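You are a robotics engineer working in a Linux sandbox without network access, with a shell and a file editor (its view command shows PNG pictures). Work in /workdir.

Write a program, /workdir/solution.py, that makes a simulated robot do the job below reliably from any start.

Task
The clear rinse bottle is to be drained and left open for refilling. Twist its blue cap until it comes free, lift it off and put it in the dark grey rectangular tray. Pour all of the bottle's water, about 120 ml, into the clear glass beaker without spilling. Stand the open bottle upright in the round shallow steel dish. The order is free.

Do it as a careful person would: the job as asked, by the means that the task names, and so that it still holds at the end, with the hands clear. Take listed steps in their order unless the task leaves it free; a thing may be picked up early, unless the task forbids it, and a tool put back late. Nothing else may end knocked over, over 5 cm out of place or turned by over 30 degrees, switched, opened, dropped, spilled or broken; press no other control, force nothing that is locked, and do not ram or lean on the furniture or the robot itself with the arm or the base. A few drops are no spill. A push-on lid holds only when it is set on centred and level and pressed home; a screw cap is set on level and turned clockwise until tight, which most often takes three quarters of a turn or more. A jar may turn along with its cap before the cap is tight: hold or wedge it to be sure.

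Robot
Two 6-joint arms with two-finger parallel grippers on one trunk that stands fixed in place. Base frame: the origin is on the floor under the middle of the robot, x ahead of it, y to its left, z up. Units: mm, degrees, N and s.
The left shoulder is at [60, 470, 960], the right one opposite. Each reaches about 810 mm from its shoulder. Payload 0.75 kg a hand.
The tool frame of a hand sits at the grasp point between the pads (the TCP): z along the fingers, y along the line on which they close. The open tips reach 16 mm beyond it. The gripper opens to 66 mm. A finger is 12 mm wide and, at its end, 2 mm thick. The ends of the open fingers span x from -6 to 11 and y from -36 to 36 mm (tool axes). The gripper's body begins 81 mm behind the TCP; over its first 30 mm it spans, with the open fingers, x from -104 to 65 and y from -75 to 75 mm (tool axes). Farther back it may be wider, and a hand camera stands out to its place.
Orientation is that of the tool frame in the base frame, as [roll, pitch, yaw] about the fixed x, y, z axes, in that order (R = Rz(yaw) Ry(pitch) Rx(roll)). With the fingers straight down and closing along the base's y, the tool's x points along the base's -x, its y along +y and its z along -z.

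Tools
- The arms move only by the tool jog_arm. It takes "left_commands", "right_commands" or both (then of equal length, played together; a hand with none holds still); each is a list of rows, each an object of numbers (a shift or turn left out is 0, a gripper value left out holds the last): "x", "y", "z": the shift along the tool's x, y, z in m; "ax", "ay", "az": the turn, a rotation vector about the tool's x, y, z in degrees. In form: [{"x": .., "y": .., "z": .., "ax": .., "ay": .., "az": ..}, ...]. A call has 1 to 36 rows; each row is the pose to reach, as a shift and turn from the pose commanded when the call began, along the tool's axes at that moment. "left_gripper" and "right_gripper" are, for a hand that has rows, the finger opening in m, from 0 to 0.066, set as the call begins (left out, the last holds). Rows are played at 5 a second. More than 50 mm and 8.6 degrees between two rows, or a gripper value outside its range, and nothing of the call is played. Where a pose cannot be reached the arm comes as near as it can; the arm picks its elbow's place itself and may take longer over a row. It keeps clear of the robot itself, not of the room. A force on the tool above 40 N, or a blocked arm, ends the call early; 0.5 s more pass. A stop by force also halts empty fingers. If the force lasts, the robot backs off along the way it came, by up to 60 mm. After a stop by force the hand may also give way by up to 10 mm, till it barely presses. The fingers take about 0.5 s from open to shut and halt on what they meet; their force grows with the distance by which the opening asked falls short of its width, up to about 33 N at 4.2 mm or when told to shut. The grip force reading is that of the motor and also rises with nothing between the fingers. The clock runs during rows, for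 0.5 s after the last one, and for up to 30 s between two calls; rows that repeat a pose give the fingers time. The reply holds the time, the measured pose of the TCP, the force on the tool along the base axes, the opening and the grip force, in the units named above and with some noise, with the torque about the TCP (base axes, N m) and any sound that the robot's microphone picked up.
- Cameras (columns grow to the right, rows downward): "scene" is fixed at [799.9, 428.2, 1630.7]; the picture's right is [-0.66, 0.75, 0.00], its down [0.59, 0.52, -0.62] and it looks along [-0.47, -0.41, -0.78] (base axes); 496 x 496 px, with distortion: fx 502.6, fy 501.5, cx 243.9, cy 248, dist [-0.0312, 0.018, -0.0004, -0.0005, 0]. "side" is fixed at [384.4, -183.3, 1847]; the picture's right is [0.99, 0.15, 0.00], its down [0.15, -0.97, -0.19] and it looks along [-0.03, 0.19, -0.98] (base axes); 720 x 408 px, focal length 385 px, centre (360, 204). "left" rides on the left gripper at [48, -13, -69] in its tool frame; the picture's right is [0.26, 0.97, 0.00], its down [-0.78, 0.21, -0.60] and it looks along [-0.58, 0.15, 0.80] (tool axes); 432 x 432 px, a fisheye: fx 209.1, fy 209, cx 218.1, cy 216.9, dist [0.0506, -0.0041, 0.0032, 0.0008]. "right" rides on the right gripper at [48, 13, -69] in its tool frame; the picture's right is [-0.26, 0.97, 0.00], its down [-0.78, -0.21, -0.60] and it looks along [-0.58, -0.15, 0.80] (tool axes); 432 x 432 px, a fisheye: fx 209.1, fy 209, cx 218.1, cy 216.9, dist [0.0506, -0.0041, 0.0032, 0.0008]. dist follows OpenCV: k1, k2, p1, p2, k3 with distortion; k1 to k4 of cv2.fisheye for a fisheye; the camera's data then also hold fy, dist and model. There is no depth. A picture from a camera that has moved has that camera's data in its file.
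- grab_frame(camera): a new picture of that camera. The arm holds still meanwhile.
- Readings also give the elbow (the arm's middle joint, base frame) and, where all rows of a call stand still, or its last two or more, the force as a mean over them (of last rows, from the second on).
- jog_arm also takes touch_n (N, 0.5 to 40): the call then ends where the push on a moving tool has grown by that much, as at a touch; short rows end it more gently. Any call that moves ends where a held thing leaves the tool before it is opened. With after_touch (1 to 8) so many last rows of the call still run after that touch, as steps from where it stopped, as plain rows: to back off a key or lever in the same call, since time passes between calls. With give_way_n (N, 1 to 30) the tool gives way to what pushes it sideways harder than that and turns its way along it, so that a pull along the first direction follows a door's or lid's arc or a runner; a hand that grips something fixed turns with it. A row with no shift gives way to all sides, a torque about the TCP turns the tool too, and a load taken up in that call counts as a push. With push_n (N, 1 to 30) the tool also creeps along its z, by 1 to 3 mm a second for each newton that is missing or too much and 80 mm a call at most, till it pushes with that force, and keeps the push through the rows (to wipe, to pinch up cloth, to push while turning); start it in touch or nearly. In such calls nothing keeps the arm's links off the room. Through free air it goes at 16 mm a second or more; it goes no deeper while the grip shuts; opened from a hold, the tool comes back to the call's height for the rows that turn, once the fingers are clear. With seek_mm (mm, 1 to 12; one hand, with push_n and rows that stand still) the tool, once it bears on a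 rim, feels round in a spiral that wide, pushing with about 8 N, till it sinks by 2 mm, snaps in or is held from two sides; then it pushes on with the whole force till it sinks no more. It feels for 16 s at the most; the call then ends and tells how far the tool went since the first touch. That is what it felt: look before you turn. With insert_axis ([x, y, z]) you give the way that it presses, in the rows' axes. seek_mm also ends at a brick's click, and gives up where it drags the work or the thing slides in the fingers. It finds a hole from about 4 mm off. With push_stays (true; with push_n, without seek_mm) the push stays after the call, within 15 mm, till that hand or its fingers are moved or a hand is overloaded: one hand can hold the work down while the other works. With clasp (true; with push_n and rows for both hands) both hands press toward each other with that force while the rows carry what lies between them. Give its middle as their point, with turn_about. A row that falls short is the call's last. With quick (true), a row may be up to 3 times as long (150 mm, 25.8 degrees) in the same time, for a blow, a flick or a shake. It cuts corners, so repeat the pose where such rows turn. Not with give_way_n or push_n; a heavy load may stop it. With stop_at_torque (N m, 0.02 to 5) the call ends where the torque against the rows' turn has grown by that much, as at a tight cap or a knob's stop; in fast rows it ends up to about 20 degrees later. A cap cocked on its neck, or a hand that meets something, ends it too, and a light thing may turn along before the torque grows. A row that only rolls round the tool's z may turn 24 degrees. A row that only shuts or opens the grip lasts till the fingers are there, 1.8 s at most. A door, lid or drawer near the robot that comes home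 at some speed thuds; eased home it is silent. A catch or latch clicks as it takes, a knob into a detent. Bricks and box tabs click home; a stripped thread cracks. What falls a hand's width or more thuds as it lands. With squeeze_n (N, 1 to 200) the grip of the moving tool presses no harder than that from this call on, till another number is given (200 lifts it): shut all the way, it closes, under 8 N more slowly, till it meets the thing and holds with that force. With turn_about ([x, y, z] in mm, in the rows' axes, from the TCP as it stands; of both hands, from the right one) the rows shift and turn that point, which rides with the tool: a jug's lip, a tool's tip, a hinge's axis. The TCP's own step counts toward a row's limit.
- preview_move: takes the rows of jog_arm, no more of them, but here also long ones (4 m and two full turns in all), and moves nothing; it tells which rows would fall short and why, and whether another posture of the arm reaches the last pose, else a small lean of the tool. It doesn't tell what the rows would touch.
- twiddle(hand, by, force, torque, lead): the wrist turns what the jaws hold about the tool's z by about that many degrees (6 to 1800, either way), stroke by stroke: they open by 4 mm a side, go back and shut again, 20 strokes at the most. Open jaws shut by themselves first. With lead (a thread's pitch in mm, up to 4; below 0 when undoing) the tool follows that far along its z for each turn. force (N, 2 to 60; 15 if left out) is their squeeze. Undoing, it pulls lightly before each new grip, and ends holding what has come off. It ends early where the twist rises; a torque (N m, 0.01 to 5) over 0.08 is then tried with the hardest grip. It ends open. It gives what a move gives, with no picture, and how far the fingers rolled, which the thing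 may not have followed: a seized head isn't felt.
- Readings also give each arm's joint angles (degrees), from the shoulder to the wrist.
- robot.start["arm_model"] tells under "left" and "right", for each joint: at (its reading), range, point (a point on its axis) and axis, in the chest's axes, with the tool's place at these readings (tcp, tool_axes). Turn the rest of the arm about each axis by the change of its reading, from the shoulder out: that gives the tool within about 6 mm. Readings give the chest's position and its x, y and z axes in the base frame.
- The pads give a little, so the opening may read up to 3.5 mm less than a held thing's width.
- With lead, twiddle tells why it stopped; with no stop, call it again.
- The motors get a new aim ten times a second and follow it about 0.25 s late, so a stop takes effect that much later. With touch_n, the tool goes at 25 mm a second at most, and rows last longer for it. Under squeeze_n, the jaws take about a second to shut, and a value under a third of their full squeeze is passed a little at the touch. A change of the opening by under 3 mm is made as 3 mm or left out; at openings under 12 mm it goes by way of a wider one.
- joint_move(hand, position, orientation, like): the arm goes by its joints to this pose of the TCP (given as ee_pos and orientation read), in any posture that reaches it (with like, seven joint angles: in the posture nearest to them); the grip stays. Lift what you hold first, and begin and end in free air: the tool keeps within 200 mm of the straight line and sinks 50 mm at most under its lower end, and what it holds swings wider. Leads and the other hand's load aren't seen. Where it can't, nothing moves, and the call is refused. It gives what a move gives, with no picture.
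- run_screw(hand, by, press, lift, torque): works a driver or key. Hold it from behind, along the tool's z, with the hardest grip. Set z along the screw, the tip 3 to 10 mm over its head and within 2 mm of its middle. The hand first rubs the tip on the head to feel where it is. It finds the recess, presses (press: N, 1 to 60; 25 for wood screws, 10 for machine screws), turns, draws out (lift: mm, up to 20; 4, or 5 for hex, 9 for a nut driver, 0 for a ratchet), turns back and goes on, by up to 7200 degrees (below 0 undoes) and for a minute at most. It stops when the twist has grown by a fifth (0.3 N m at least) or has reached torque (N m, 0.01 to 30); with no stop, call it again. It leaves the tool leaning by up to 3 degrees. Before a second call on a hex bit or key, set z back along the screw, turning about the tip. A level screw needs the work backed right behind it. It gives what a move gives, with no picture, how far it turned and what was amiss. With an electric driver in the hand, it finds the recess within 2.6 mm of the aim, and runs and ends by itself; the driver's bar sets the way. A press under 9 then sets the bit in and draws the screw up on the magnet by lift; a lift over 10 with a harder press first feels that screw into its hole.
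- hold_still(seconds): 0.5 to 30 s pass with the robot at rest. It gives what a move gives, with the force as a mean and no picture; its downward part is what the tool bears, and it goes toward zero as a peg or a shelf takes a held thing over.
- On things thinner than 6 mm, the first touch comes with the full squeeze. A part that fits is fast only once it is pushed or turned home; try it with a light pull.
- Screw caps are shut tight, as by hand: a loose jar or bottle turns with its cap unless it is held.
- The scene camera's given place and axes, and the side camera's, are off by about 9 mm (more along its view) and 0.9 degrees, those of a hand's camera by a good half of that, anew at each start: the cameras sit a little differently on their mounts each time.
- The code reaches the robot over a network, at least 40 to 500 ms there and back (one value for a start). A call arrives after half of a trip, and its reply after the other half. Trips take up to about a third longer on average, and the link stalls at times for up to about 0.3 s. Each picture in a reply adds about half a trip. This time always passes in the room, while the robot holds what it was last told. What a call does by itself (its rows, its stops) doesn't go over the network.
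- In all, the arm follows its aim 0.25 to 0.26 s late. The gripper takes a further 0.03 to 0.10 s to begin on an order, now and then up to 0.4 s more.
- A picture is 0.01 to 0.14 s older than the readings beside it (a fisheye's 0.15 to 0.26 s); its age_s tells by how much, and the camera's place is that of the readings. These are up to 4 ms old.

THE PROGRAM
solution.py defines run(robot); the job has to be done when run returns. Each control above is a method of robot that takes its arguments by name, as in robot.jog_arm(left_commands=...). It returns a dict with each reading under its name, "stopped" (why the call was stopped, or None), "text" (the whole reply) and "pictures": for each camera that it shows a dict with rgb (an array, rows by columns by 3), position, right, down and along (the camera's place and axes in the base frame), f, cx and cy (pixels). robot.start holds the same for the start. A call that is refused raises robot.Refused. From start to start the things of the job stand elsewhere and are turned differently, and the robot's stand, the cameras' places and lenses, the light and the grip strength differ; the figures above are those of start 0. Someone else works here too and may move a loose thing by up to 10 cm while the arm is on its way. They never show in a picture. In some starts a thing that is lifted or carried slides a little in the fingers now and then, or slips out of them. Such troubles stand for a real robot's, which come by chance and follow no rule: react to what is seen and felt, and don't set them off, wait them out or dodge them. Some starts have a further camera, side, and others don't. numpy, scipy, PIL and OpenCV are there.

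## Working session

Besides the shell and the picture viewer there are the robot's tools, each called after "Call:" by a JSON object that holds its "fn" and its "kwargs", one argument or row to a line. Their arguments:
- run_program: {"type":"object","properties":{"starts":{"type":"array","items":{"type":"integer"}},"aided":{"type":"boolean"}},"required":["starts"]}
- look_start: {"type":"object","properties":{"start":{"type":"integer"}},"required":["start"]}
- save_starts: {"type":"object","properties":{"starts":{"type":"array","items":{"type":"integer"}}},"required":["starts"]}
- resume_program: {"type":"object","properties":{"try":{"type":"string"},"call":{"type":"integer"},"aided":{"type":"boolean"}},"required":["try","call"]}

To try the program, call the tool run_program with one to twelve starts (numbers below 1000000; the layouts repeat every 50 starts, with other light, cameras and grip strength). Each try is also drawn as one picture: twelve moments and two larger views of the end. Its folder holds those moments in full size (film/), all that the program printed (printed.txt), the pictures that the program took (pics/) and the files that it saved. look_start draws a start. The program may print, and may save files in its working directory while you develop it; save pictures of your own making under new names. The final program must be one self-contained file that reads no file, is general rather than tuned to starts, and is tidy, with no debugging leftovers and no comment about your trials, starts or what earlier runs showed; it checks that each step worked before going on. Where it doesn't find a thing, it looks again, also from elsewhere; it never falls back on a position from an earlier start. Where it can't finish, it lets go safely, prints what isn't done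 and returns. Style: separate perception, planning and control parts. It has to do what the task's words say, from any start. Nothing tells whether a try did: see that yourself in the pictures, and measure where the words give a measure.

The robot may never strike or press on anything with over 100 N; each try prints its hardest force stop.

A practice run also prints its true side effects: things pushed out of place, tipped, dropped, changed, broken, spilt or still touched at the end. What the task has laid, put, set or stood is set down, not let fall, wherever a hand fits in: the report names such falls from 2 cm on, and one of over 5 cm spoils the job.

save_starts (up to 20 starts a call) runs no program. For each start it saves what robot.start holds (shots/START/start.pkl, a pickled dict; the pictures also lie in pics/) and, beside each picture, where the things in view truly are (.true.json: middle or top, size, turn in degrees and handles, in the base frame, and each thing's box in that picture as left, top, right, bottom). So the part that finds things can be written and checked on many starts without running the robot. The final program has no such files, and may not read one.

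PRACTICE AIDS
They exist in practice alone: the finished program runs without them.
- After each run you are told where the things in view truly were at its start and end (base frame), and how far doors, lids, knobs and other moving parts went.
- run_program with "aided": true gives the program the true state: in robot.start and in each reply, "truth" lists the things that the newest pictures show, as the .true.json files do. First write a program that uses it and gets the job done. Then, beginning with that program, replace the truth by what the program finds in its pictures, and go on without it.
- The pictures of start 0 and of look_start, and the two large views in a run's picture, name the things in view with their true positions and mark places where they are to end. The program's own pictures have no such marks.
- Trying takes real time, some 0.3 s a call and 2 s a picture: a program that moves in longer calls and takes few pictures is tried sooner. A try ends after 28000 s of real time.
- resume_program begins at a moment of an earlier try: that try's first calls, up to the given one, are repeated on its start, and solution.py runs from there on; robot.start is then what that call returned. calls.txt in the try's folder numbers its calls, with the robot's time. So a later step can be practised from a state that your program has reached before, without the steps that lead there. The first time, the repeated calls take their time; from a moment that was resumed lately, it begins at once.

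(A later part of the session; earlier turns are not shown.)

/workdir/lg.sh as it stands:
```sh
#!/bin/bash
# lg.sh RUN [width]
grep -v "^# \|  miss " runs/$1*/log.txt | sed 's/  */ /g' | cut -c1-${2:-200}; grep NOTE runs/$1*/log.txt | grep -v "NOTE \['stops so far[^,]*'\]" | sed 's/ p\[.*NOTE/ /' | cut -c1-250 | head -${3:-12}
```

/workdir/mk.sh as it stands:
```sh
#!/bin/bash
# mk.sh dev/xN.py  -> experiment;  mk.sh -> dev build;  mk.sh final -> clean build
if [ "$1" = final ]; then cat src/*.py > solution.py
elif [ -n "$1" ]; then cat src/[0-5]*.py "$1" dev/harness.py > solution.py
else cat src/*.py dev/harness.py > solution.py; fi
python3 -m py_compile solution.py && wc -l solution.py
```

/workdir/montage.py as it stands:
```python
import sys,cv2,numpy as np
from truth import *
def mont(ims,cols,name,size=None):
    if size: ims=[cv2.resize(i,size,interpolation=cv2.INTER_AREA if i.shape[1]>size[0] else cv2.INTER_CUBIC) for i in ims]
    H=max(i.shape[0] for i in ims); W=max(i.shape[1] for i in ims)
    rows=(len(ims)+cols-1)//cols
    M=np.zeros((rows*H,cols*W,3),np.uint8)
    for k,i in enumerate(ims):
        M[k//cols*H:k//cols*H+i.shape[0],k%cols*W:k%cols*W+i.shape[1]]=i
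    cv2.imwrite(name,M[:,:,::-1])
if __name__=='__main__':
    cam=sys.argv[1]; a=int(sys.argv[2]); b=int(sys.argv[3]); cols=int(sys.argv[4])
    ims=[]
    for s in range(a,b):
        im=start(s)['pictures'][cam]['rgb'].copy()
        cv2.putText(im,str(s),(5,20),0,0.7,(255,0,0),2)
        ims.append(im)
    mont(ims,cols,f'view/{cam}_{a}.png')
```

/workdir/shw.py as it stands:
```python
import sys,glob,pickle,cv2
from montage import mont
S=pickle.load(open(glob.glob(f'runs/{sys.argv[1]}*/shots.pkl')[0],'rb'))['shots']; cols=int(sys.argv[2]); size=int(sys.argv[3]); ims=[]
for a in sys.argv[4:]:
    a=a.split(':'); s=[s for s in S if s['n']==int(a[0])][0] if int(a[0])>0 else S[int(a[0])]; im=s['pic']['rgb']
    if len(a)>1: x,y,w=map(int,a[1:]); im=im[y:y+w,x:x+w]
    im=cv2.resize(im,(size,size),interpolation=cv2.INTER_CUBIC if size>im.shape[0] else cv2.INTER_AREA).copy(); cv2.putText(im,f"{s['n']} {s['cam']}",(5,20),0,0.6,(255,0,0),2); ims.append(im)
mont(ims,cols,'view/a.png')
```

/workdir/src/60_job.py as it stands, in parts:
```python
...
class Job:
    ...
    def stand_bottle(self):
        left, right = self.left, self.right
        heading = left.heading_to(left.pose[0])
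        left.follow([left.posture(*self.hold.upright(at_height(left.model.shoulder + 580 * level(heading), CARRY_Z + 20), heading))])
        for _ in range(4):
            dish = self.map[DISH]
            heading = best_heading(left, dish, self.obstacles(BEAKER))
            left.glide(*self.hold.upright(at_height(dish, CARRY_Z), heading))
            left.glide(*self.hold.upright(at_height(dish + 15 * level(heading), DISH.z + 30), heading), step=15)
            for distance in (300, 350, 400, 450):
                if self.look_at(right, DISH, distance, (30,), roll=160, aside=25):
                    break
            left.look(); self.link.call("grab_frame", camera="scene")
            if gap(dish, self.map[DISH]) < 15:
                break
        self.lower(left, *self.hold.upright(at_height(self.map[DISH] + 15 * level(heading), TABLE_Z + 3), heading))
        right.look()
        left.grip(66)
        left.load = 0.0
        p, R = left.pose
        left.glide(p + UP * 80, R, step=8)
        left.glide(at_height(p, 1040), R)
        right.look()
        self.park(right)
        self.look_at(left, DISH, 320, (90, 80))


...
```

Call:
{"fn": "run_program", "kwargs": {
  "starts": [5],
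  "aided": true
}}

```text
start 5: the program ran to its end; ended at 290 s after 126 calls; force stops 0; side effects: none; picture: runs/013_start5/film.png
truly, at the start (base frame, mm): lab bottle middle [374.0, -30.0, 848.0], turned 144.0 degrees; cap middle [374.0, -30.0, 909.0], turned 144.0 degrees; cap tray top [327.0, -394.0, 784.0], turned 84.0 degrees; lab beaker middle [429.0, -159.0, 827.0], turned 46.0 degrees; nut dish top [463.0, 280.0, 794.0], turned -2.0 degrees; cap tray middle [327.0, -394.0, 792.0], turned 84.0 degrees; steel parts dish middle [463.0, 280.0, 801.0], turned -2.0 degrees; nut driver middle [580.0, -300.0, 795.0], turned -82.0 degrees; felt wiping block middle [590.0, 190.0, 789.0], turned -80.0 degrees
truly, at the end (base frame, mm): lab bottle middle [469.0, 278.0, 862.0], turned 177.0 degrees; cap middle [326.0, -395.0, 797.0], turned -159.0 degrees; cap tray top [327.0, -394.0, 784.0], turned 84.0 degrees; lab beaker middle [429.0, -159.0, 827.0], turned 46.0 degrees; nut dish top [463.0, 280.0, 794.0], turned -2.0 degrees; steel parts dish middle [463.0, 280.0, 801.0], turned -2.0 degrees; suspension bush middle [600.0, 310.0, 800.0], turned -90.0 degrees; suspension bush middle [600.0, 375.0, 800.0], turned -90.0 degrees; cap tray middle [327.0, -394.0, 792.0], turned 84.0 degrees; felt wiping block middle [590.0, 190.0, 789.0], turned -80.0 degrees; nut driver middle [580.0, -300.0, 795.0], turned -82.0 degrees; suspension bush middle [600.0, 440.0, 800.0], turned -90.0 degrees; left bench drawer middle [429.0, 300.0, 673.0], slid to 0.0 (shut 0.0, open 340.0); parts scale tare button middle [744.0, 305.0, 799.0], slid to -0.0 (shut 0.0, open 2.0); torch middle [710.0, -300.0, 802.0], turned -96.0 degrees; scan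 button middle [610.0, -595.0, 819.0], slid to -0.0 (shut 0.0, open 3.0)
truly, parts that move: right bench drawer slides from 0 (shut) to 340 (open) mm: 0 at the start, 0 to 0 on the way, 0 at the end; scan button slides from 0 (shut) to 3 (open) mm: -0 at the start, -0 to -0 on the way, -0 at the end; left bench drawer slides from 0 (shut) to 340 (open) mm: 0 at the start, 0 to 0 on the way, 0 at the end; parts scale tare button slides from 0 (shut) to 2 (open) mm: -0 at the start, -0 to -0 on the way, -0 at the end; press lever turns from 0 (shut) to 110 (open) degrees: -0 at the start, -0 to -0 on the way, -0 at the end; press ram slides from 0 (shut) to 58 (open) mm: -0 at the start, -0 to -0 on the way, -0 at the end
```

```bash
cd /workdir; ./lg.sh 013 150 | grep -v "^ seen [0-9] \|^ seen 1[0-9] "; sed -n '/STEP stand/,$p' runs/013*/log.txt | sed 's/  */ /g' | cut -c1-150 | grep -v "seen\|TRUTH"
```

```text
STEP survey 0 0.0
 seen 20 cap [380.4 -25.2 906.8] q0.98 shown1.00 sur 0.3 0.7 -> [374.9 -31.3 909.2] err [ 0.9 -1.3]
 seen 20 beaker [ 415.7 -146.5 889.5] q0.78 shown0.79 sur 2.9 4.1 -> [ 428.3 -159.4 874.9] err [-0.7 -0.4]
STEP take_bottle 20 30.1
 seen 22 cap [385.2 -27.8 908.8] q1.00 shown1.00 sur 0.0 2.1 -> [376.3 -31.6 908.9] err [ 2.3 -1.6]
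 seen 24 cap [373.9 -36.3 906.1] q0.90 shown1.00 sur 1.0 2.2 -> [374.4 -30.2 908.7] err [ 0.4 -0.2]
 seen 26 cap [374.2 -32.7 909.1] q0.72 shown1.00 sur 0.0 1.2 -> [374.9 -30.7 908.7] err [ 0.9 -0.7]
 TRUTH 30 lab bottle table [374. -30. 848.] -> left [ 16.7 -0.4 -20.5] tilt 0 w 61.9 66.0
STEP unscrew 31 53.8
cap in hand [ 355.6 -134.4 1036.5] moved [ 0.6 -3.2 5. ] 1.0 1.0 [-1.2 -1.2 57. ]
cap in hand [ 356.8 -135.5 1036.7] moved [ 1.3 -1.3 -1. ] 1.0 1.0 [-0.7 -1.9 57. ]
left moved [-1.1 -0.5 0. ]
STEP stow_cap 72 156.1
cap in right [ 1.8 -0.2 14. ] 0.9988436312288851 0.6271186440677966
 seen 75 tray [ 322.6 -402. 812.6] q0.64 shown0.72 sur 1.8 2.9 -> [ 323.8 -397.3 805.2] err [-3.2 -3.3]
cap in right [ 1.8 -0.1 14.1] 0.9881789748733109 0.6271186440677966
 seen 77 tray [ 329. -391.4 807.6] q1.00 shown0.61 sur 0.8 2.2 -> [ 327. -395.7 805.1] err [-0. -1.7]
 TRUTH 78 cap right [-0.2 0.9 18.8] -> right [ 4. 0.8 16. ] tilt 0 w 61.6 45.5
 seen 84 tray [ 323.9 -399. 808.7] q0.67 shown0.91 sur 1.0 2.1 -> [ 325.1 -397. 805.3] err [-1.9 -3. ]
STEP pour 84 185.4
 TRUTH 86 lab bottle left [ 16.7 -0.4 -20.5] -> left [ 21.4 -0.7 -19.4] tilt 50 w 61.6 65.5
 seen 88 beaker [ 432.4 -155.4 878.5] q0.87 shown1.00 sur 0.9 2.9 -> [ 424.9 -161.9 875.1] err [-4.1 -2.9]
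 seen 90 beaker [ 427.7 -163.5 871.4] q0.89 shown1.00 sur 1.0 2.2 -> [ 426.1 -161.9 875. ] err [-2.9 -2.9]
pour at [ 1.7 1. -1.5] [-3. -1.7 0. ]
 TRUTH 93 lab bottle left [ 21.4 -0.7 -19.4] -> left [ 15.5 -6.7 -22.6] tilt 135 w 61.6 65.5
 TRUTH 96 lab bottle left [ 15.5 -6.7 -22.6] -> left [ 21.4 -3.8 -20.2] tilt 91 w 61.6 65.5
 TRUTH 98 lab bottle left [ 21.4 -3.8 -20.2] -> left [ 22.9 2. -19.2] tilt 50 w 61.6 65.5
STEP stand_bottle 102 237.0
 TRUTH 103 lab bottle left [ 22.9 2. -19.2] -> left [ 15.3 1.4 -19.6] tilt 0 w 61.6 65.5
 seen 107 dish [463.3 276.1 821.3] q0.47 shown0.95 sur 0.1 1.7 -> [455.9 281.2 821.9] err [-7.1 1.2]
 TRUTH 116 lab bottle left [ 15.3 1.4 -19.6] -> table [469. 278. 862.] tilt 0 w 66.0 65.5
 seen 126 dish [455.3 278.6 823.9] q0.48 shown1.00 sur 0.3 0.7 -> [456.3 280.5 822. ] err [-6.7 0.5]
END 126 cap-tray [-1. -1. 5.] bottle-dish [ 6. -2. 61.] tilt 0
STEP stand_bottle 102 237.0
# 103 jog_arm 243.9 l n31 p[423.3 -6.6 990.7] q[52.9 21.9 0.0 105.9 1.9 -25.7 -5.6] F[3.7 -5.7 -3.1] w61.6 g31.9 
 miss [ 0.6 -0.3 -0.1] [-0.1 -0. -0. ] at [408.9 -15.9 996. ]
# 104 jog_arm 248.8 l n21 p[479.9 289.0 974.0] q[24.0 4.1 0.0 138.8 2.4 -40.8 -5.8] F[3.0 0.1 -1.3] w61.6 g32.6 
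 miss [-0.2 -0.1 1.7] [-0.2 -0. 0.1] at [472. 275.1 977.8]
# 105 jog_arm 251.2 l n9 p[492.0 284.3 920.7] q[24.0 16.1 0.0 137.1 2.3 -50.8 -5.9] F[-1.3 1.2 -7.9] w61.6 g32.5 
 miss [-1. 0.1 -2.7] [0.1 0.2 0.1] at [484.8 268.8 925.4]
# 106 joint_move 253.9 r n0 p[367.0 172.0 995.4] q[65.1 41.1 0.0 59.3 -7.3 18.9 166.9] F[-8.6 -20.7 -0.8] w65.5 g0.0 
# 107 grab_frame right 
# 108 grab_frame left 
# 109 grab_frame scene 
# 110 jog_arm 257.7 l n12 p[495.8 283.5 867.5] q[23.9 28.2 0.0 135.5 1.9 -61.9 -5.9] F[-2.6 0.6 -3.7] w61.6 g32.5 
 miss [ 0.6 -0.7 3.4] [-0.2 -0.3 -0.3] at [486.1 266.8 872.5]
# 111 jog_arm 259.3 l n5 p[496.1 283.5 867.4] q[23.9 28.4 0.0 135.4 2.0 -62.3 -5.9] F[-0.8 1.5 -4.5] w61.6 g32.8 
 miss [ 1.2 -0.6 3.6] [-0.3 -0.6 -0.2] at [486.7 266.8 872.7]
# 112 jog_arm 260.9 l n5 p[496.2 283.8 867.4] q[24.1 28.5 0.0 135.5 2.5 -62.5 -6.0] F[1.6 1.4 -2.8] w61.6 g32.0 
 miss [ 0.6 -0.5 3. ] [-0.4 -0.6 0.1] at [486.1 267. 872.1]
# 113 jog_arm 262.6 l n5 p[498.2 282.2 867.7] q[24.0 29.5 0.0 134.9 2.2 -64.4 -5.7] F[-1.6 1.6 4.1] w61.6 g32.6 
 miss [ 3.3 -1.9 12.1] [-1.2 -1.8 -0.1] at [488.8 265.6 873.2]
# 114 jog_arm 264.2 l n5 p[498.4 282.2 867.8] q[24.0 29.6 0.0 134.9 2.2 -64.6 -5.6] F[-2.5 1.1 10.4] w61.6 g32.8 
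 miss [ 3.3 -1.9 16. ] [-1.3 -1.9 -0. ] at [488.8 265.6 873.1]
# 115 grab_frame right 
# 116 jog_arm 265.7 l n3 p[497.6 282.6 863.3] q[24.0 29.9 0.0 134.9 2.2 -63.8 -5.9] F[0.1 0.6 4.0] w66.0 g0.0 
# 117 jog_arm 270.0 l n18 p[497.6 281.8 944.4] q[23.9 12.9 0.0 135.9 2.0 -47.9 -5.9] F[0.6 -0.1 -2.0] w66.0 g0.0 
 miss [-0.2 0.4 1.2] [ 0. -0.1 -0.1] at [487.8 266.4 949.1]
# 118 jog_arm 272.6 l n10 p[497.1 279.1 1034.0] q[23.9 -2.3 0.0 131.2 1.7 -27.5 -5.5] F[1.0 -1.2 -1.2] w66.0 g0.0 
 miss [-0.9 0.3 -2.2] [ 0.1 0.4 -0.2] at [ 487.1 266.3 1037.8]
# 119 grab_frame right 
# 120 jog_arm 275.6 r n11 p[360.7 162.5 1111.2] q[65.2 32.6 0.0 58.1 -7.3 18.7 167.0] F[-4.0 -9.6 -6.2] w65.5 g0.1 
 miss [ 0.1 0.2 -1.2] [-0.1 0. -0. ] at [ 357.1 160.8 1115.8]
# 121 jog_arm 278.5 r n11 p[349.6 138.6 992.1] q[65.3 33.8 0.0 70.7 -7.3 18.8 166.9] F[2.8 5.8 -1.6] w65.5 g0.0 
 miss [-0.8 1. -1. ] [-0.1 -0. 0.1] at [345.4 137.8 996.5]
# 122 jog_arm 281.1 r n10 p[344.5 130.2 1104.6] q[65.3 25.2 0.0 69.1 -6.6 19.2 166.1] F[6.2 13.6 4.6] w65.5 g0.0 
 miss [0.2 2. 0.8] [-0. -0. 0.2] at [ 340.4 128.4 1108.6]
# 123 jog_arm 284.1 r n11 p[329.2 98.5 988.2] q[65.3 26.1 0.0 82.0 -6.1 19.4 165.5] F[0.6 3.2 -1.5] w65.5 g0.0 
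 miss [-0.8 -0.6 -0.3] [-0.2 0.1 0.2] at [325.7 97.4 993. ]
# 124 joint_move 286.7 r n0 p[426.6 -328.4 1087.6] q[21.2 7.8 0.0 74.9 -0.1 98.5 20.6] F[1.2 1.9 -6.6] w65.5 g0.0 
# 125 joint_move 289.9 l n0 p[452.1 288.0 1068.9] q[23.9 14.4 0.0 69.3 2.1 95.7 -6.2] F[-16.3 7.4 -9.8] w66.0 g0.0 
# 126 grab_frame left 
END 126 cap-tray [-1. -1. 5.] bottle-dish [ 6. -2. 61.] tilt 0
```

```bash
cd /workdir; grep grab_frame runs/013*/log.txt | tail -10 | cut -c1-30 | tr '\n' ' '; python3 shw.py 013 4 400 88 90 92 95 107 115 119 126
```

```text
# 90 grab_frame right    # 92 grab_frame right    # 95 grab_frame right    # 99 grab_frame right    # 107 grab_frame right    # 108 grab_frame left    # 109 grab_frame scene    # 115 grab_frame right    # 119 grab_frame right    # 126 grab_frame left    
```

View /workdir/view/a.png

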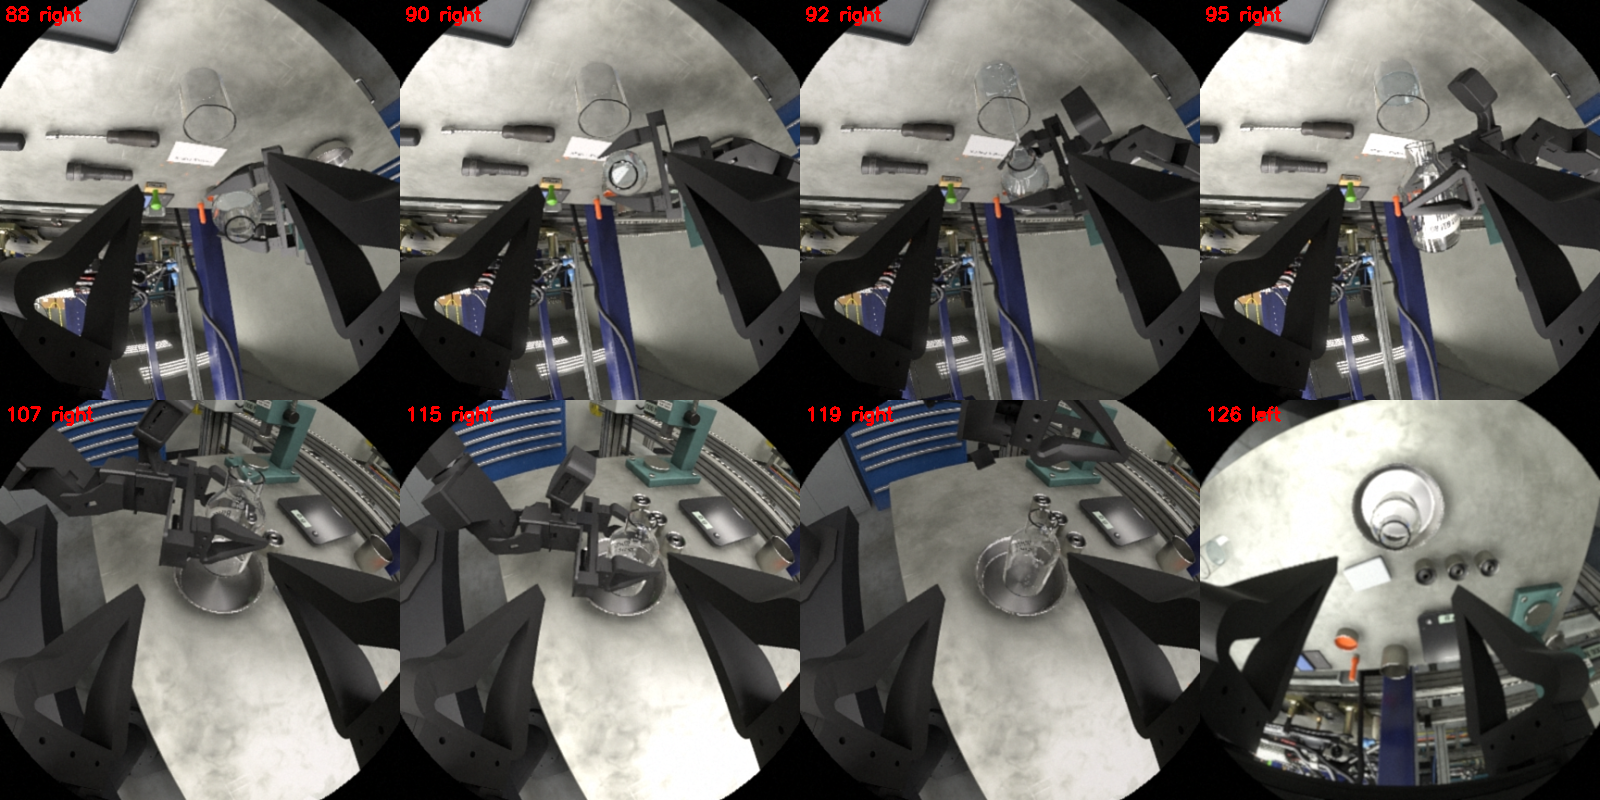

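```bash
cd /workdir; sed -i 's/at_height(self.map\[DISH\] + 15 \* level(heading), TABLE_Z + 3)/at_height(self.map[DISH] + 8 * level(heading), TABLE_Z + 14)/; s/at_height(dish + 15 \* level(heading), DISH.z + 30)/at_height(dish + 8 * level(heading), DISH.z + 65)/' src/60_job.py; ./mk.sh
```

```text
1172 solution.py
```

Call:
{"fn": "run_program", "kwargs": {
  "starts": [0,1,2,3,4,6,7,9,10,11],
  "aided": true
}}

```text
start 0: the program ran to its end; ended at 337 s after 143 calls; force stops 0; side effects: none; picture: runs/014_start0/film.png
truly, at the start (base frame, mm): lab bottle middle [565.0, 152.0, 848.0], turned 143.0 degrees; cap middle [565.0, 152.0, 909.0], turned 143.0 degrees; cap tray top [406.0, -272.0, 784.0], turned 56.0 degrees; lab beaker middle [488.0, -69.0, 827.0], turned 88.0 degrees; nut dish top [442.0, 316.0, 794.0], turned -30.0 degrees; cap tray middle [406.0, -272.0, 792.0], turned 56.0 degrees; steel parts dish middle [442.0, 316.0, 801.0], turned -30.0 degrees
truly, at the end (base frame, mm): lab bottle middle [449.0, 318.0, 862.0], turned 153.0 degrees; cap middle [407.0, -272.0, 797.0], turned -173.0 degrees; cap tray top [406.0, -272.0, 784.0], turned 56.0 degrees; lab beaker middle [488.0, -69.0, 827.0], turned 88.0 degrees; nut dish top [442.0, 316.0, 794.0], turned -29.0 degrees; steel parts dish middle [442.0, 316.0, 801.0], turned -29.0 degrees; cap tray middle [406.0, -272.0, 792.0], turned 56.0 degrees; felt wiping block middle [640.0, 290.0, 789.0], turned -80.0 degrees; suspension bush middle [650.0, 410.0, 800.0], turned -90.0 degrees; suspension bush middle [650.0, 475.0, 800.0], turned -90.0 degrees; nut driver middle [630.0, -200.0, 795.0], turned -82.0 degrees; scan button middle [660.0, -495.0, 819.0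], slid to -0.0 (shut 0.0, open 3.0); left bench drawer middle [479.0, 400.0, 673.0], slid to 0.0 (shut 0.0, open 340.0); barcode scanner middle [660.0, -470.0, 798.0], turned -90.0 degrees; suspension bush middle [650.0, 540.0, 800.0], turned -90.0 degrees; right bench drawer middle [479.0, -200.0, 673.0], slid to 0.0 (shut 0.0, open 340.0)
truly, parts that move: right bench drawer slides from 0 (shut) to 340 (open) mm: 0 at the start, 0 to 0 on the way, 0 at the end; left bench drawer slides from 0 (shut) to 340 (open) mm: 0 at the start, 0 to 0 on the way, 0 at the end; scan button slides from 0 (shut) to 3 (open) mm: -0 at the start, -0 to -0 on the way, -0 at the end; parts scale tare button slides from 0 (shut) to 2 (open) mm: -0 at the start, -0 to -0 on the way, -0 at the end

start 1: the program ran to its end; ended at 299 s after 134 calls; force stops 0; side effects: none; picture: runs/014_start1/film.png
truly, at the start (base frame, mm): lab bottle middle [358.0, 122.0, 848.0], turned 95.0 degrees; cap middle [358.0, 122.0, 909.0], turned 95.0 degrees; cap tray top [366.0, -388.0, 784.0], turned 93.0 degrees; lab beaker middle [380.0, -57.0, 827.0], turned -54.0 degrees; nut dish top [397.0, 331.0, 794.0], turned -176.0 degrees; steel parts dish middle [397.0, 331.0, 801.0], turned -176.0 degrees; cap tray middle [366.0, -388.0, 792.0], turned 93.0 degrees; index card middle [610.0, -30.0, 781.0], turned -87.0 degrees
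truly, at the end (base frame, mm): lab bottle middle [402.0, 332.0, 862.0], turned 96.0 degrees; cap middle [366.0, -390.0, 797.0], turned 139.0 degrees; cap tray top [366.0, -388.0, 784.0], turned 93.0 degrees; lab beaker middle [380.0, -57.0, 827.0], turned -54.0 degrees; nut dish top [397.0, 331.0, 794.0], turned -176.0 degrees; steel parts dish middle [397.0, 331.0, 801.0], turned -176.0 degrees; cap tray middle [366.0, -388.0, 792.0], turned 93.0 degrees; nut driver middle [580.0, -250.0, 795.0], turned -82.0 degrees; suspension bush middle [600.0, 360.0, 800.0], turned -90.0 degrees; suspension bush middle [600.0, 425.0, 800.0], turned -90.0 degrees; felt wiping block middle [590.0, 240.0, 789.0], turned -80.0 degrees; suspension bush middle [600.0, 490.0, 800.0], turned -90.0 degrees; scan button middle [610.0, -545.0, 819.0], slid to -0.0 (shut 0.0, open 3.0); left bench drawer middle [429.0, 350.0, 673.0], slid to 0.0 (shut 0.0, open 340.0); barcode scanner middle [610.0, -520.0, 798.0], turned -90.0 degrees; torch middle [710.0, -250.0, 802.0], turned -96.0 degrees
truly, parts that move: scan button slides from 0 (shut) to 3 (open) mm: -0 at the start, -0 to -0 on the way, -0 at the end; right bench drawer slides from 0 (shut) to 340 (open) mm: 0 at the start, 0 to 0 on the way, 0 at the end; left bench drawer slides from 0 (shut) to 340 (open) mm: 0 at the start, 0 to 0 on the way, 0 at the end; parts scale tare button slides from 0 (shut) to 2 (open) mm: -0 at the start, -0 to -0 on the way, -0 at the end

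start 2: the program ran to its end; ended at 319 s after 139 calls; force stops 0; side effects: none; picture: runs/014_start2/film.png
truly, at the start (base frame, mm): lab bottle middle [476.0, 5.0, 848.0], turned 1.0 degrees; cap middle [476.0, 5.0, 909.0], turned 1.0 degrees; cap tray top [470.0, -357.0, 784.0], turned 87.0 degrees; lab beaker middle [436.0, -105.0, 827.0], turned 91.0 degrees; nut dish top [402.0, 303.0, 794.0], turned 16.0 degrees; steel parts dish middle [402.0, 303.0, 801.0], turned 16.0 degrees; cap tray middle [470.0, -357.0, 792.0], turned 87.0 degrees; nut driver middle [630.0, -250.0, 795.0], turned -82.0 degrees; right bench drawer middle [479.0, -250.0, 673.0], slid to 0.0 (shut 0.0, open 340.0)
truly, at the end (base frame, mm): lab bottle middle [408.0, 301.0, 862.0], turned 23.0 degrees; cap middle [470.0, -359.0, 797.0], turned 47.0 degrees; cap tray top [470.0, -357.0, 784.0], turned 87.0 degrees; lab beaker middle [436.0, -105.0, 827.0], turned 91.0 degrees; nut dish top [402.0, 303.0, 794.0], turned 16.0 degrees; steel parts dish middle [402.0, 303.0, 801.0], turned 16.0 degrees; cap tray middle [470.0, -357.0, 792.0], turned 87.0 degrees; nut driver middle [630.0, -250.0, 795.0], turned -82.0 degrees; suspension bush middle [650.0, 360.0, 800.0], turned -90.0 degrees; felt wiping block middle [640.0, 240.0, 789.0], turned -80.0 degrees; suspension bush middle [650.0, 425.0, 800.0], turned -90.0 degrees; left bench drawer middle [479.0, 350.0, 673.0], slid to 0.0 (shut 0.0, open 340.0); suspension bush middle [650.0, 490.0, 800.0], turned -90.0 degrees; scan button middle [660.0, -545.0, 819.0], slid to -0.0 (shut 0.0, open 3.0); right bench drawer middle [479.0, -250.0, 673.0], slid to 0.0 (shut 0.0, open 340.0); barcode scanner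 middle [660.0, -520.0, 798.0], turned -90.0 degrees
truly, parts that move: right bench drawer slides from 0 (shut) to 340 (open) mm: 0 at the start, 0 to 0 on the way, 0 at the end; scan button slides from 0 (shut) to 3 (open) mm: -0 at the start, -0 to -0 on the way, -0 at the end; left bench drawer slides from 0 (shut) to 340 (open) mm: 0 at the start, 0 to 0 on the way, 0 at the end; parts scale tare button slides from 0 (shut) to 2 (open) mm: -0 at the start, -0 to -0 on the way, -0 at the end

start 3: the program ran to its end; ended at 284 s after 124 calls; force stops 0; side effects: spilled 6 ml or g; something was spilt; picture: runs/014_start3/film.png
truly, at the start (base frame, mm): lab bottle middle [415.0, 86.0, 848.0], turned -10.0 degrees; cap middle [415.0, 86.0, 909.0], turned -10.0 degrees; cap tray top [381.0, -330.0, 784.0], turned -78.0 degrees; lab beaker middle [509.0, -79.0, 827.0], turned -174.0 degrees; nut dish top [340.0, 291.0, 794.0], turned 173.0 degrees; steel parts dish middle [340.0, 291.0, 801.0], turned 173.0 degrees; cap tray middle [381.0, -330.0, 792.0], turned -78.0 degrees; felt wiping block middle [590.0, 240.0, 789.0], turned -80.0 degrees
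truly, at the end (base frame, mm): lab bottle middle [345.0, 287.0, 862.0], turned -34.0 degrees; cap middle [383.0, -333.0, 797.0], turned 45.0 degrees; cap tray top [381.0, -330.0, 784.0], turned -78.0 degrees; lab beaker middle [509.0, -79.0, 827.0], turned -174.0 degrees; steel parts dish middle [340.0, 291.0, 801.0], turned 173.0 degrees; cap tray middle [381.0, -330.0, 792.0], turned -78.0 degrees; nut driver middle [580.0, -250.0, 795.0], turned -82.0 degrees; felt wiping block middle [590.0, 240.0, 789.0], turned -80.0 degrees; suspension bush middle [600.0, 360.0, 800.0], turned -90.0 degrees; scan button middle [610.0, -545.0, 819.0], slid to -0.0 (shut 0.0, open 3.0); suspension bush middle [600.0, 425.0, 800.0], turned -90.0 degrees; barcode scanner middle [610.0, -519.0, 798.0], turned -90.0 degrees; torch middle [710.0, -250.0, 802.0], turned -96.0 degrees; left bench drawer middle [429.0, 350.0, 673.0], slid to 0.0 (shut 0.0, open 340.0); suspension bush middle [600.0, 490.0, 800.0], turned -90.0 degrees; right bench drawer middle [429.0, -250.0, 673.0], slid to 0.0 (shut 0.0, open 340.0)
truly, parts that move: right bench drawer slides from 0 (shut) to 340 (open) mm: 0 at the start, 0 to 0 on the way, 0 at the end; left bench drawer slides from 0 (shut) to 340 (open) mm: 0 at the start, 0 to 0 on the way, 0 at the end; scan button slides from 0 (shut) to 3 (open) mm: -0 at the start, -0 to -0 on the way, -0 at the end; parts scale tare button slides from 0 (shut) to 2 (open) mm: -0 at the start, -0 to -0 on the way, -0 at the end

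start 4: the program ran to its end; ended at 301 s after 136 calls; force stops 0; side effects: none; picture: runs/014_start4/film.png
truly, at the start (base frame, mm): lab bottle middle [446.0, 65.0, 848.0], turned 158.0 degrees; cap middle [446.0, 65.0, 909.0], turned 158.0 degrees; cap tray top [405.0, -329.0, 784.0], turned 95.0 degrees; lab beaker middle [385.0, -79.0, 827.0], turned -37.0 degrees; nut dish top [468.0, 234.0, 794.0], turned -102.0 degrees; steel parts dish middle [468.0, 234.0, 801.0], turned -102.0 degrees; cap tray middle [405.0, -329.0, 792.0], turned 95.0 degrees; felt wiping block middle [640.0, 190.0, 789.0], turned -80.0 degrees
truly, at the end (base frame, mm): lab bottle middle [474.0, 231.0, 862.0], turned 173.0 degrees; cap middle [406.0, -330.0, 797.0], turned -153.0 degrees; cap tray top [405.0, -329.0, 784.0], turned 95.0 degrees; lab beaker middle [385.0, -79.0, 827.0], turned -37.0 degrees; nut dish top [468.0, 234.0, 794.0], turned -102.0 degrees; steel parts dish middle [468.0, 234.0, 801.0], turned -102.0 degrees; cap tray middle [405.0, -329.0, 792.0], turned 95.0 degrees; felt wiping block middle [640.0, 190.0, 789.0], turned -80.0 degrees; suspension bush middle [650.0, 310.0, 800.0], turned -90.0 degrees; suspension bush middle [650.0, 375.0, 800.0], turned -90.0 degrees; nut driver middle [630.0, -300.0, 795.0], turned -82.0 degrees; suspension bush middle [650.0, 440.0, 800.0], turned -90.0 degrees; left bench drawer middle [479.0, 300.0, 673.0], slid to 0.0 (shut 0.0, open 340.0); right bench drawer middle [479.0, -300.0, 673.0], slid to 0.0 (shut 0.0, open 340.0); torch middle [760.0, -300.0, 802.0], turned -96.0 degrees
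truly, parts that move: right bench drawer slides from 0 (shut) to 340 (open) mm: 0 at the start, 0 to 0 on the way, 0 at the end; left bench drawer slides from 0 (shut) to 340 (open) mm: 0 at the start, 0 to 0 on the way, 0 at the end; parts scale tare button slides from 0 (shut) to 2 (open) mm: -0 at the start, -0 to -0 on the way, -0 at the end; scan button slides from 0 (shut) to 3 (open) mm: -0 at the start, -0 to -0 on the way, -0 at the end

start 6: the program ran to its end; ended at 275 s after 119 calls; force stops 0; side effects: spilled 11 ml or g; something was spilt; picture: runs/014_start6/film.png
truly, at the start (base frame, mm): lab bottle middle [482.0, 15.0, 848.0], turned 168.0 degrees; cap middle [482.0, 15.0, 909.0], turned 168.0 degrees; cap tray top [388.0, -373.0, 784.0], turned -139.0 degrees; lab beaker middle [448.0, -103.0, 827.0], turned 67.0 degrees; nut dish top [361.0, 244.0, 794.0], turned 117.0 degrees; steel parts dish middle [361.0, 244.0, 801.0], turned 117.0 degrees; cap tray middle [388.0, -373.0, 792.0], turned -139.0 degrees; nut driver middle [580.0, -250.0, 795.0], turned -82.0 degrees
truly, at the end (base frame, mm): lab bottle middle [360.0, 251.0, 862.0], turned -158.0 degrees; cap middle [390.0, -374.0, 797.0], turned -145.0 degrees; cap tray top [388.0, -373.0, 784.0], turned -139.0 degrees; lab beaker middle [448.0, -103.0, 827.0], turned 67.0 degrees; nut dish top [361.0, 244.0, 794.0], turned 117.0 degrees; steel parts dish middle [361.0, 244.0, 801.0], turned 117.0 degrees; cap tray middle [388.0, -373.0, 792.0], turned -139.0 degrees; nut driver middle [580.0, -250.0, 795.0], turned -82.0 degrees; felt wiping block middle [590.0, 240.0, 789.0], turned -80.0 degrees; suspension bush middle [600.0, 360.0, 800.0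], turned -90.0 degrees; scan button middle [610.0, -545.0, 819.0], slid to -0.0 (shut 0.0, open 3.0); barcode scanner middle [610.0, -520.0, 798.0], turned -90.0 degrees; suspension bush middle [600.0, 425.0, 800.0], turned -90.0 degrees; torch middle [710.0, -250.0, 802.0], turned -96.0 degrees; left bench drawer middle [429.0, 350.0, 673.0], slid to 0.0 (shut 0.0, open 340.0); right bench drawer middle [429.0, -250.0, 673.0], slid to 0.0 (shut 0.0, open 340.0)
truly, parts that move: scan button slides from 0 (shut) to 3 (open) mm: -0 at the start, -0 to -0 on the way, -0 at the end; right bench drawer slides from 0 (shut) to 340 (open) mm: 0 at the start, 0 to 0 on the way, 0 at the end; left bench drawer slides from 0 (shut) to 340 (open) mm: 0 at the start, 0 to 0 on the way, 0 at the end; parts scale tare button slides from 0 (shut) to 2 (open) mm: -0 at the start, -0 to -0 on the way, -0 at the end

start 7: the program ran to its end; ended at 24 s after 12 calls; force stops 0; side effects: none; picture: runs/014_start7/film.png
truly, at the start (base frame, mm): lab bottle middle [500.0, 105.0, 848.0], turned -46.0 degrees; cap middle [500.0, 105.0, 909.0], turned -46.0 degrees; cap tray top [416.0, -256.0, 784.0], turned 96.0 degrees; lab beaker middle [334.0, -55.0, 827.0], turned -27.0 degrees; nut dish top [409.0, 295.0, 794.0], turned 58.0 degrees; cap tray middle [416.0, -256.0, 792.0], turned 96.0 degrees; emergency stop button middle [664.0, 875.0, 1060.0], slid to 0.0 (shut 0.0, open 8.0); reset button middle [682.0, 860.0, 1150.0], slid to -0.0 (shut 0.0, open 4.0); call switch middle [679.0, 930.0, 975.0], turned to 0.0 degrees (shut 0.0, open 90.0); recall button middle [682.0, 930.0, 1150.0], slid to -0.0 (shut 0.0, open 4.0); nut driver middle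 [580.0, -250.0, 795.0], turned -82.0 degrees; index card middle [610.0, -30.0, 781.0], turned -87.0 degrees
truly, at the end (base frame, mm): lab bottle middle [500.0, 105.0, 848.0], turned -46.0 degrees; cap middle [500.0, 105.0, 909.0], turned -46.0 degrees; cap tray top [416.0, -256.0, 784.0], turned 96.0 degrees; lab beaker middle [334.0, -55.0, 827.0], turned -27.0 degrees; nut dish top [409.0, 295.0, 794.0], turned 58.0 degrees; steel parts dish middle [409.0, 295.0, 801.0], turned 58.0 degrees; suspension bush middle [600.0, 360.0, 800.0], turned -90.0 degrees; felt wiping block middle [590.0, 240.0, 789.0], turned -80.0 degrees; suspension bush middle [600.0, 425.0, 800.0], turned -90.0 degrees; cap tray middle [416.0, -256.0, 792.0], turned 96.0 degrees; suspension bush middle [600.0, 490.0, 800.0], turned -90.0 degrees; left bench drawer middle [429.0, 350.0, 673.0], slid to 0.0 (shut 0.0, open 340.0); nut driver middle [580.0, -250.0, 795.0], turned -82.0 degrees; index card middle [610.0, -30.0, 781.0], turned -87.0 degrees; parts scale tare button middle [744.0, 355.0, 799.0], slid to -0.0 (shut 0.0, open 2.0); torch middle [710.0, -250.0, 802.0], turned -96.0 degrees
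truly, parts that move: emergency stop button slides from 0 (shut) to 8 (open) mm: 0 at the start, 0 to 0 on the way, 0 at the end; reset button slides from 0 (shut) to 4 (open) mm: -0 at the start, -0 to -0 on the way, -0 at the end; call switch turns from 0 (shut) to 90 (open) degrees: 0 at the start, 0 to 0 on the way, 0 at the end; recall button slides from 0 (shut) to 4 (open) mm: -0 at the start, -0 to -0 on the way, -0 at the end; scan button slides from 0 (shut) to 3 (open) mm: -0 at the start, -0 to -0 on the way, -0 at the end; right bench drawer slides from 0 (shut) to 340 (open) mm: 0 at the start, 0 to 0 on the way, 0 at the end; left bench drawer slides from 0 (shut) to 340 (open) mm: 0 at the start, 0 to 0 on the way, 0 at the end; parts scale tare button slides from 0 (shut) to 2 (open) mm: -0 at the start, -0 to -0 on the way, -0 at the end
  ~^^^^^^^^^^^^^^^^
  File "solution.py", line 918, in survey
    raise Trouble(f"the {shape.name} was not found")
<run_path>.Trouble: the beaker was not found

start 9: the program ran to its end; ended at 311 s after 148 calls; force stops 0; side effects: none; picture: runs/014_start9/film.png
truly, at the start (base frame, mm): lab bottle middle [426.0, 74.0, 848.0], turned 90.0 degrees; cap middle [426.0, 74.0, 909.0], turned 90.0 degrees; cap tray top [336.0, -326.0, 784.0], turned -83.0 degrees; lab beaker middle [376.0, -67.0, 827.0], turned -94.0 degrees; nut dish top [383.0, 431.0, 794.0], turned 155.0 degrees; steel parts dish middle [383.0, 431.0, 801.0], turned 155.0 degrees; felt wiping block middle [590.0, 290.0, 789.0], turned -80.0 degrees; cap tray middle [336.0, -326.0, 792.0], turned -83.0 degrees; suspension bush middle [600.0, 410.0, 800.0], turned -90.0 degrees; nut driver middle [580.0, -200.0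, 795.0], turned -82.0 degrees; suspension bush middle [600.0, 475.0, 800.0], turned -90.0 degrees; left bench drawer middle [429.0, 400.0, 673.0], slid to 0.0 (shut 0.0, open 340.0)
truly, at the end (base frame, mm): lab bottle middle [381.0, 436.0, 862.0], turned 94.0 degrees; cap middle [337.0, -323.0, 797.0], turned 141.0 degrees; cap tray top [336.0, -326.0, 784.0], turned -83.0 degrees; lab beaker middle [376.0, -67.0, 827.0], turned -94.0 degrees; steel parts dish middle [383.0, 431.0, 801.0], turned 155.0 degrees; cap tray middle [336.0, -326.0, 792.0], turned -83.0 degrees; suspension bush middle [600.0, 410.0, 800.0], turned -90.0 degrees; suspension bush middle [600.0, 475.0, 800.0], turned -90.0 degrees; suspension bush middle [600.0, 540.0, 800.0], turned -90.0 degrees; nut driver middle [580.0, -200.0, 795.0], turned -82.0 degrees; felt wiping block middle [590.0, 290.0, 789.0], turned -80.0 degrees; scan button middle [610.0, -495.0, 819.0], slid to -0.0 (shut 0.0, open 3.0); barcode scanner middle [610.0, -469.0, 798.0], turned -90.0 degrees; left bench drawer middle [429.0, 400.0, 673.0], slid to 0.0 (shut 0.0, open 340.0); torch middle [710.0, -200.0, 802.0], turned -96.0 degrees; right bench drawer middle [429.0, -200.0, 673.0], slid to 0.0 (shut 0.0, open 340.0)
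truly, parts that move: left bench drawer slides from 0 (shut) to 340 (open) mm: 0 at the start, 0 to 0 on the way, 0 at the end; right bench drawer slides from 0 (shut) to 340 (open) mm: 0 at the start, 0 to 0 on the way, 0 at the end; scan button slides from 0 (shut) to 3 (open) mm: -0 at the start, -0 to -0 on the way, -0 at the end; parts scale tare button slides from 0 (shut) to 2 (open) mm: -0 at the start, -0 to -0 on the way, -0 at the end

start 10: the program ran to its end; ended at 325 s after 121 calls; force stops 0; side effects: water jug/cap was dropped, not set down; cap was let fall 19 cm into its place; picture: runs/014_start10/film.png
truly, at the start (base frame, mm): lab bottle middle [413.0, 32.0, 848.0], turned -138.0 degrees; cap middle [413.0, 32.0, 909.0], turned -138.0 degrees; cap tray top [485.0, -351.0, 784.0], turned -89.0 degrees; lab beaker middle [420.0, -172.0, 827.0], turned -70.0 degrees; nut dish top [405.0, 231.0, 794.0], turned 165.0 degrees; steel parts dish middle [405.0, 231.0, 801.0], turned 165.0 degrees; cap tray middle [485.0, -351.0, 792.0], turned -89.0 degrees
truly, at the end (base frame, mm): lab bottle middle [415.0, 227.0, 862.0], turned -122.0 degrees; cap middle [398.0, -213.0, 803.0], turned -32.0 degrees; cap tray top [485.0, -351.0, 784.0], turned -89.0 degrees; lab beaker middle [424.0, -170.0, 827.0], turned -68.0 degrees; nut dish top [405.0, 231.0, 794.0], turned 165.0 degrees; steel parts dish middle [405.0, 231.0, 801.0], turned 165.0 degrees; cap tray middle [485.0, -351.0, 792.0], turned -89.0 degrees; nut driver middle [630.0, -250.0, 795.0], turned -82.0 degrees; felt wiping block middle [640.0, 240.0, 789.0], turned -80.0 degrees; suspension bush middle [650.0, 360.0, 800.0], turned -90.0 degrees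; suspension bush middle [650.0, 425.0, 800.0], turned -90.0 degrees; scan button middle [660.0, -545.0, 819.0], slid to -0.0 (shut 0.0, open 3.0); left bench drawer middle [479.0, 350.0, 673.0], slid to 0.0 (shut 0.0, open 340.0); right bench drawer middle [479.0, -250.0, 673.0], slid to 0.0 (shut 0.0, open 340.0); barcode scanner middle [660.0, -519.0, 798.0], turned -90.0 degrees; torch middle [760.0, -250.0, 802.0], turned -96.0 degrees
truly, parts that move: right bench drawer slides from 0 (shut) to 340 (open) mm: 0 at the start, 0 to 0 on the way, 0 at the end; left bench drawer slides from 0 (shut) to 340 (open) mm: 0 at the start, 0 to 0 on the way, 0 at the end; scan button slides from 0 (shut) to 3 (open) mm: -0 at the start, -0 to -0 on the way, -0 at the end; parts scale tare button slides from 0 (shut) to 2 (open) mm: -0 at the start, -0 to -0 on the way, -0 at the end

start 11: the program ran to its end; ended at 18 s after 12 calls; force stops 0; side effects: none; picture: runs/014_start11/film.png
truly, at the start (base frame, mm): lab bottle middle [316.0, 31.0, 848.0], turned -51.0 degrees; cap middle [316.0, 31.0, 909.0], turned -51.0 degrees; cap tray top [309.0, -367.0, 784.0], turned 123.0 degrees; lab beaker middle [395.0, -169.0, 827.0], turned -67.0 degrees; nut dish top [356.0, 246.0, 794.0], turned -94.0 degrees; steel parts dish middle [356.0, 246.0, 801.0], turned -94.0 degrees; cap tray middle [309.0, -367.0, 792.0], turned 123.0 degrees; felt wiping block middle [540.0, 190.0, 789.0], turned -80.0 degrees; index card middle [560.0, -80.0, 781.0], turned -87.0 degrees; nut driver middle [530.0, -300.0, 795.0], turned -82.0 degrees
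truly, at the end (base frame, mm): lab bottle middle [316.0, 31.0, 848.0], turned -51.0 degrees; cap middle [316.0, 31.0, 909.0], turned -51.0 degrees; cap tray top [309.0, -367.0, 784.0], turned 123.0 degrees; lab beaker middle [395.0, -169.0, 827.0], turned -67.0 degrees; nut dish top [356.0, 246.0, 794.0], turned -94.0 degrees; steel parts dish middle [356.0, 246.0, 801.0], turned -94.0 degrees; suspension bush middle [550.0, 310.0, 800.0], turned -90.0 degrees; felt wiping block middle [540.0, 190.0, 789.0], turned -80.0 degrees; suspension bush middle [550.0, 375.0, 800.0], turned -90.0 degrees; index card middle [560.0, -80.0, 781.0], turned -87.0 degrees; left bench drawer middle [379.0, 300.0, 673.0], slid to 0.0 (shut 0.0, open 340.0); suspension bush middle [550.0, 440.0, 800.0], turned -90.0 degrees; nut driver middle [530.0, -300.0, 795.0], turned -82.0 degrees; rubber stamp middle [730.0, -140.0, 819.0], turned -90.0 degrees; torch middle [660.0, -300.0, 802.0], turned -96.0 degrees; cap tray middle [309.0, -367.0, 792.0], turned 123.0 degrees
truly, parts that move: scan button slides from 0 (shut) to 3 (open) mm: -0 at the start, -0 to -0 on the way, -0 at the end; right bench drawer slides from 0 (shut) to 340 (open) mm: 0 at the start, 0 to 0 on the way, 0 at the end; parts scale tare button slides from 0 (shut) to 2 (open) mm: -0 at the start, -0 to -0 on the way, -0 at the end; left bench drawer slides from 0 (shut) to 340 (open) mm: 0 at the start, 0 to 0 on the way, 0 at the end
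     ~^^^^^^^^^^^^^^^^
  File "solution.py", line 918, in survey
    raise Trouble(f"the {shape.name} was not found")
<run_path>.Trouble: the cap was not found
```

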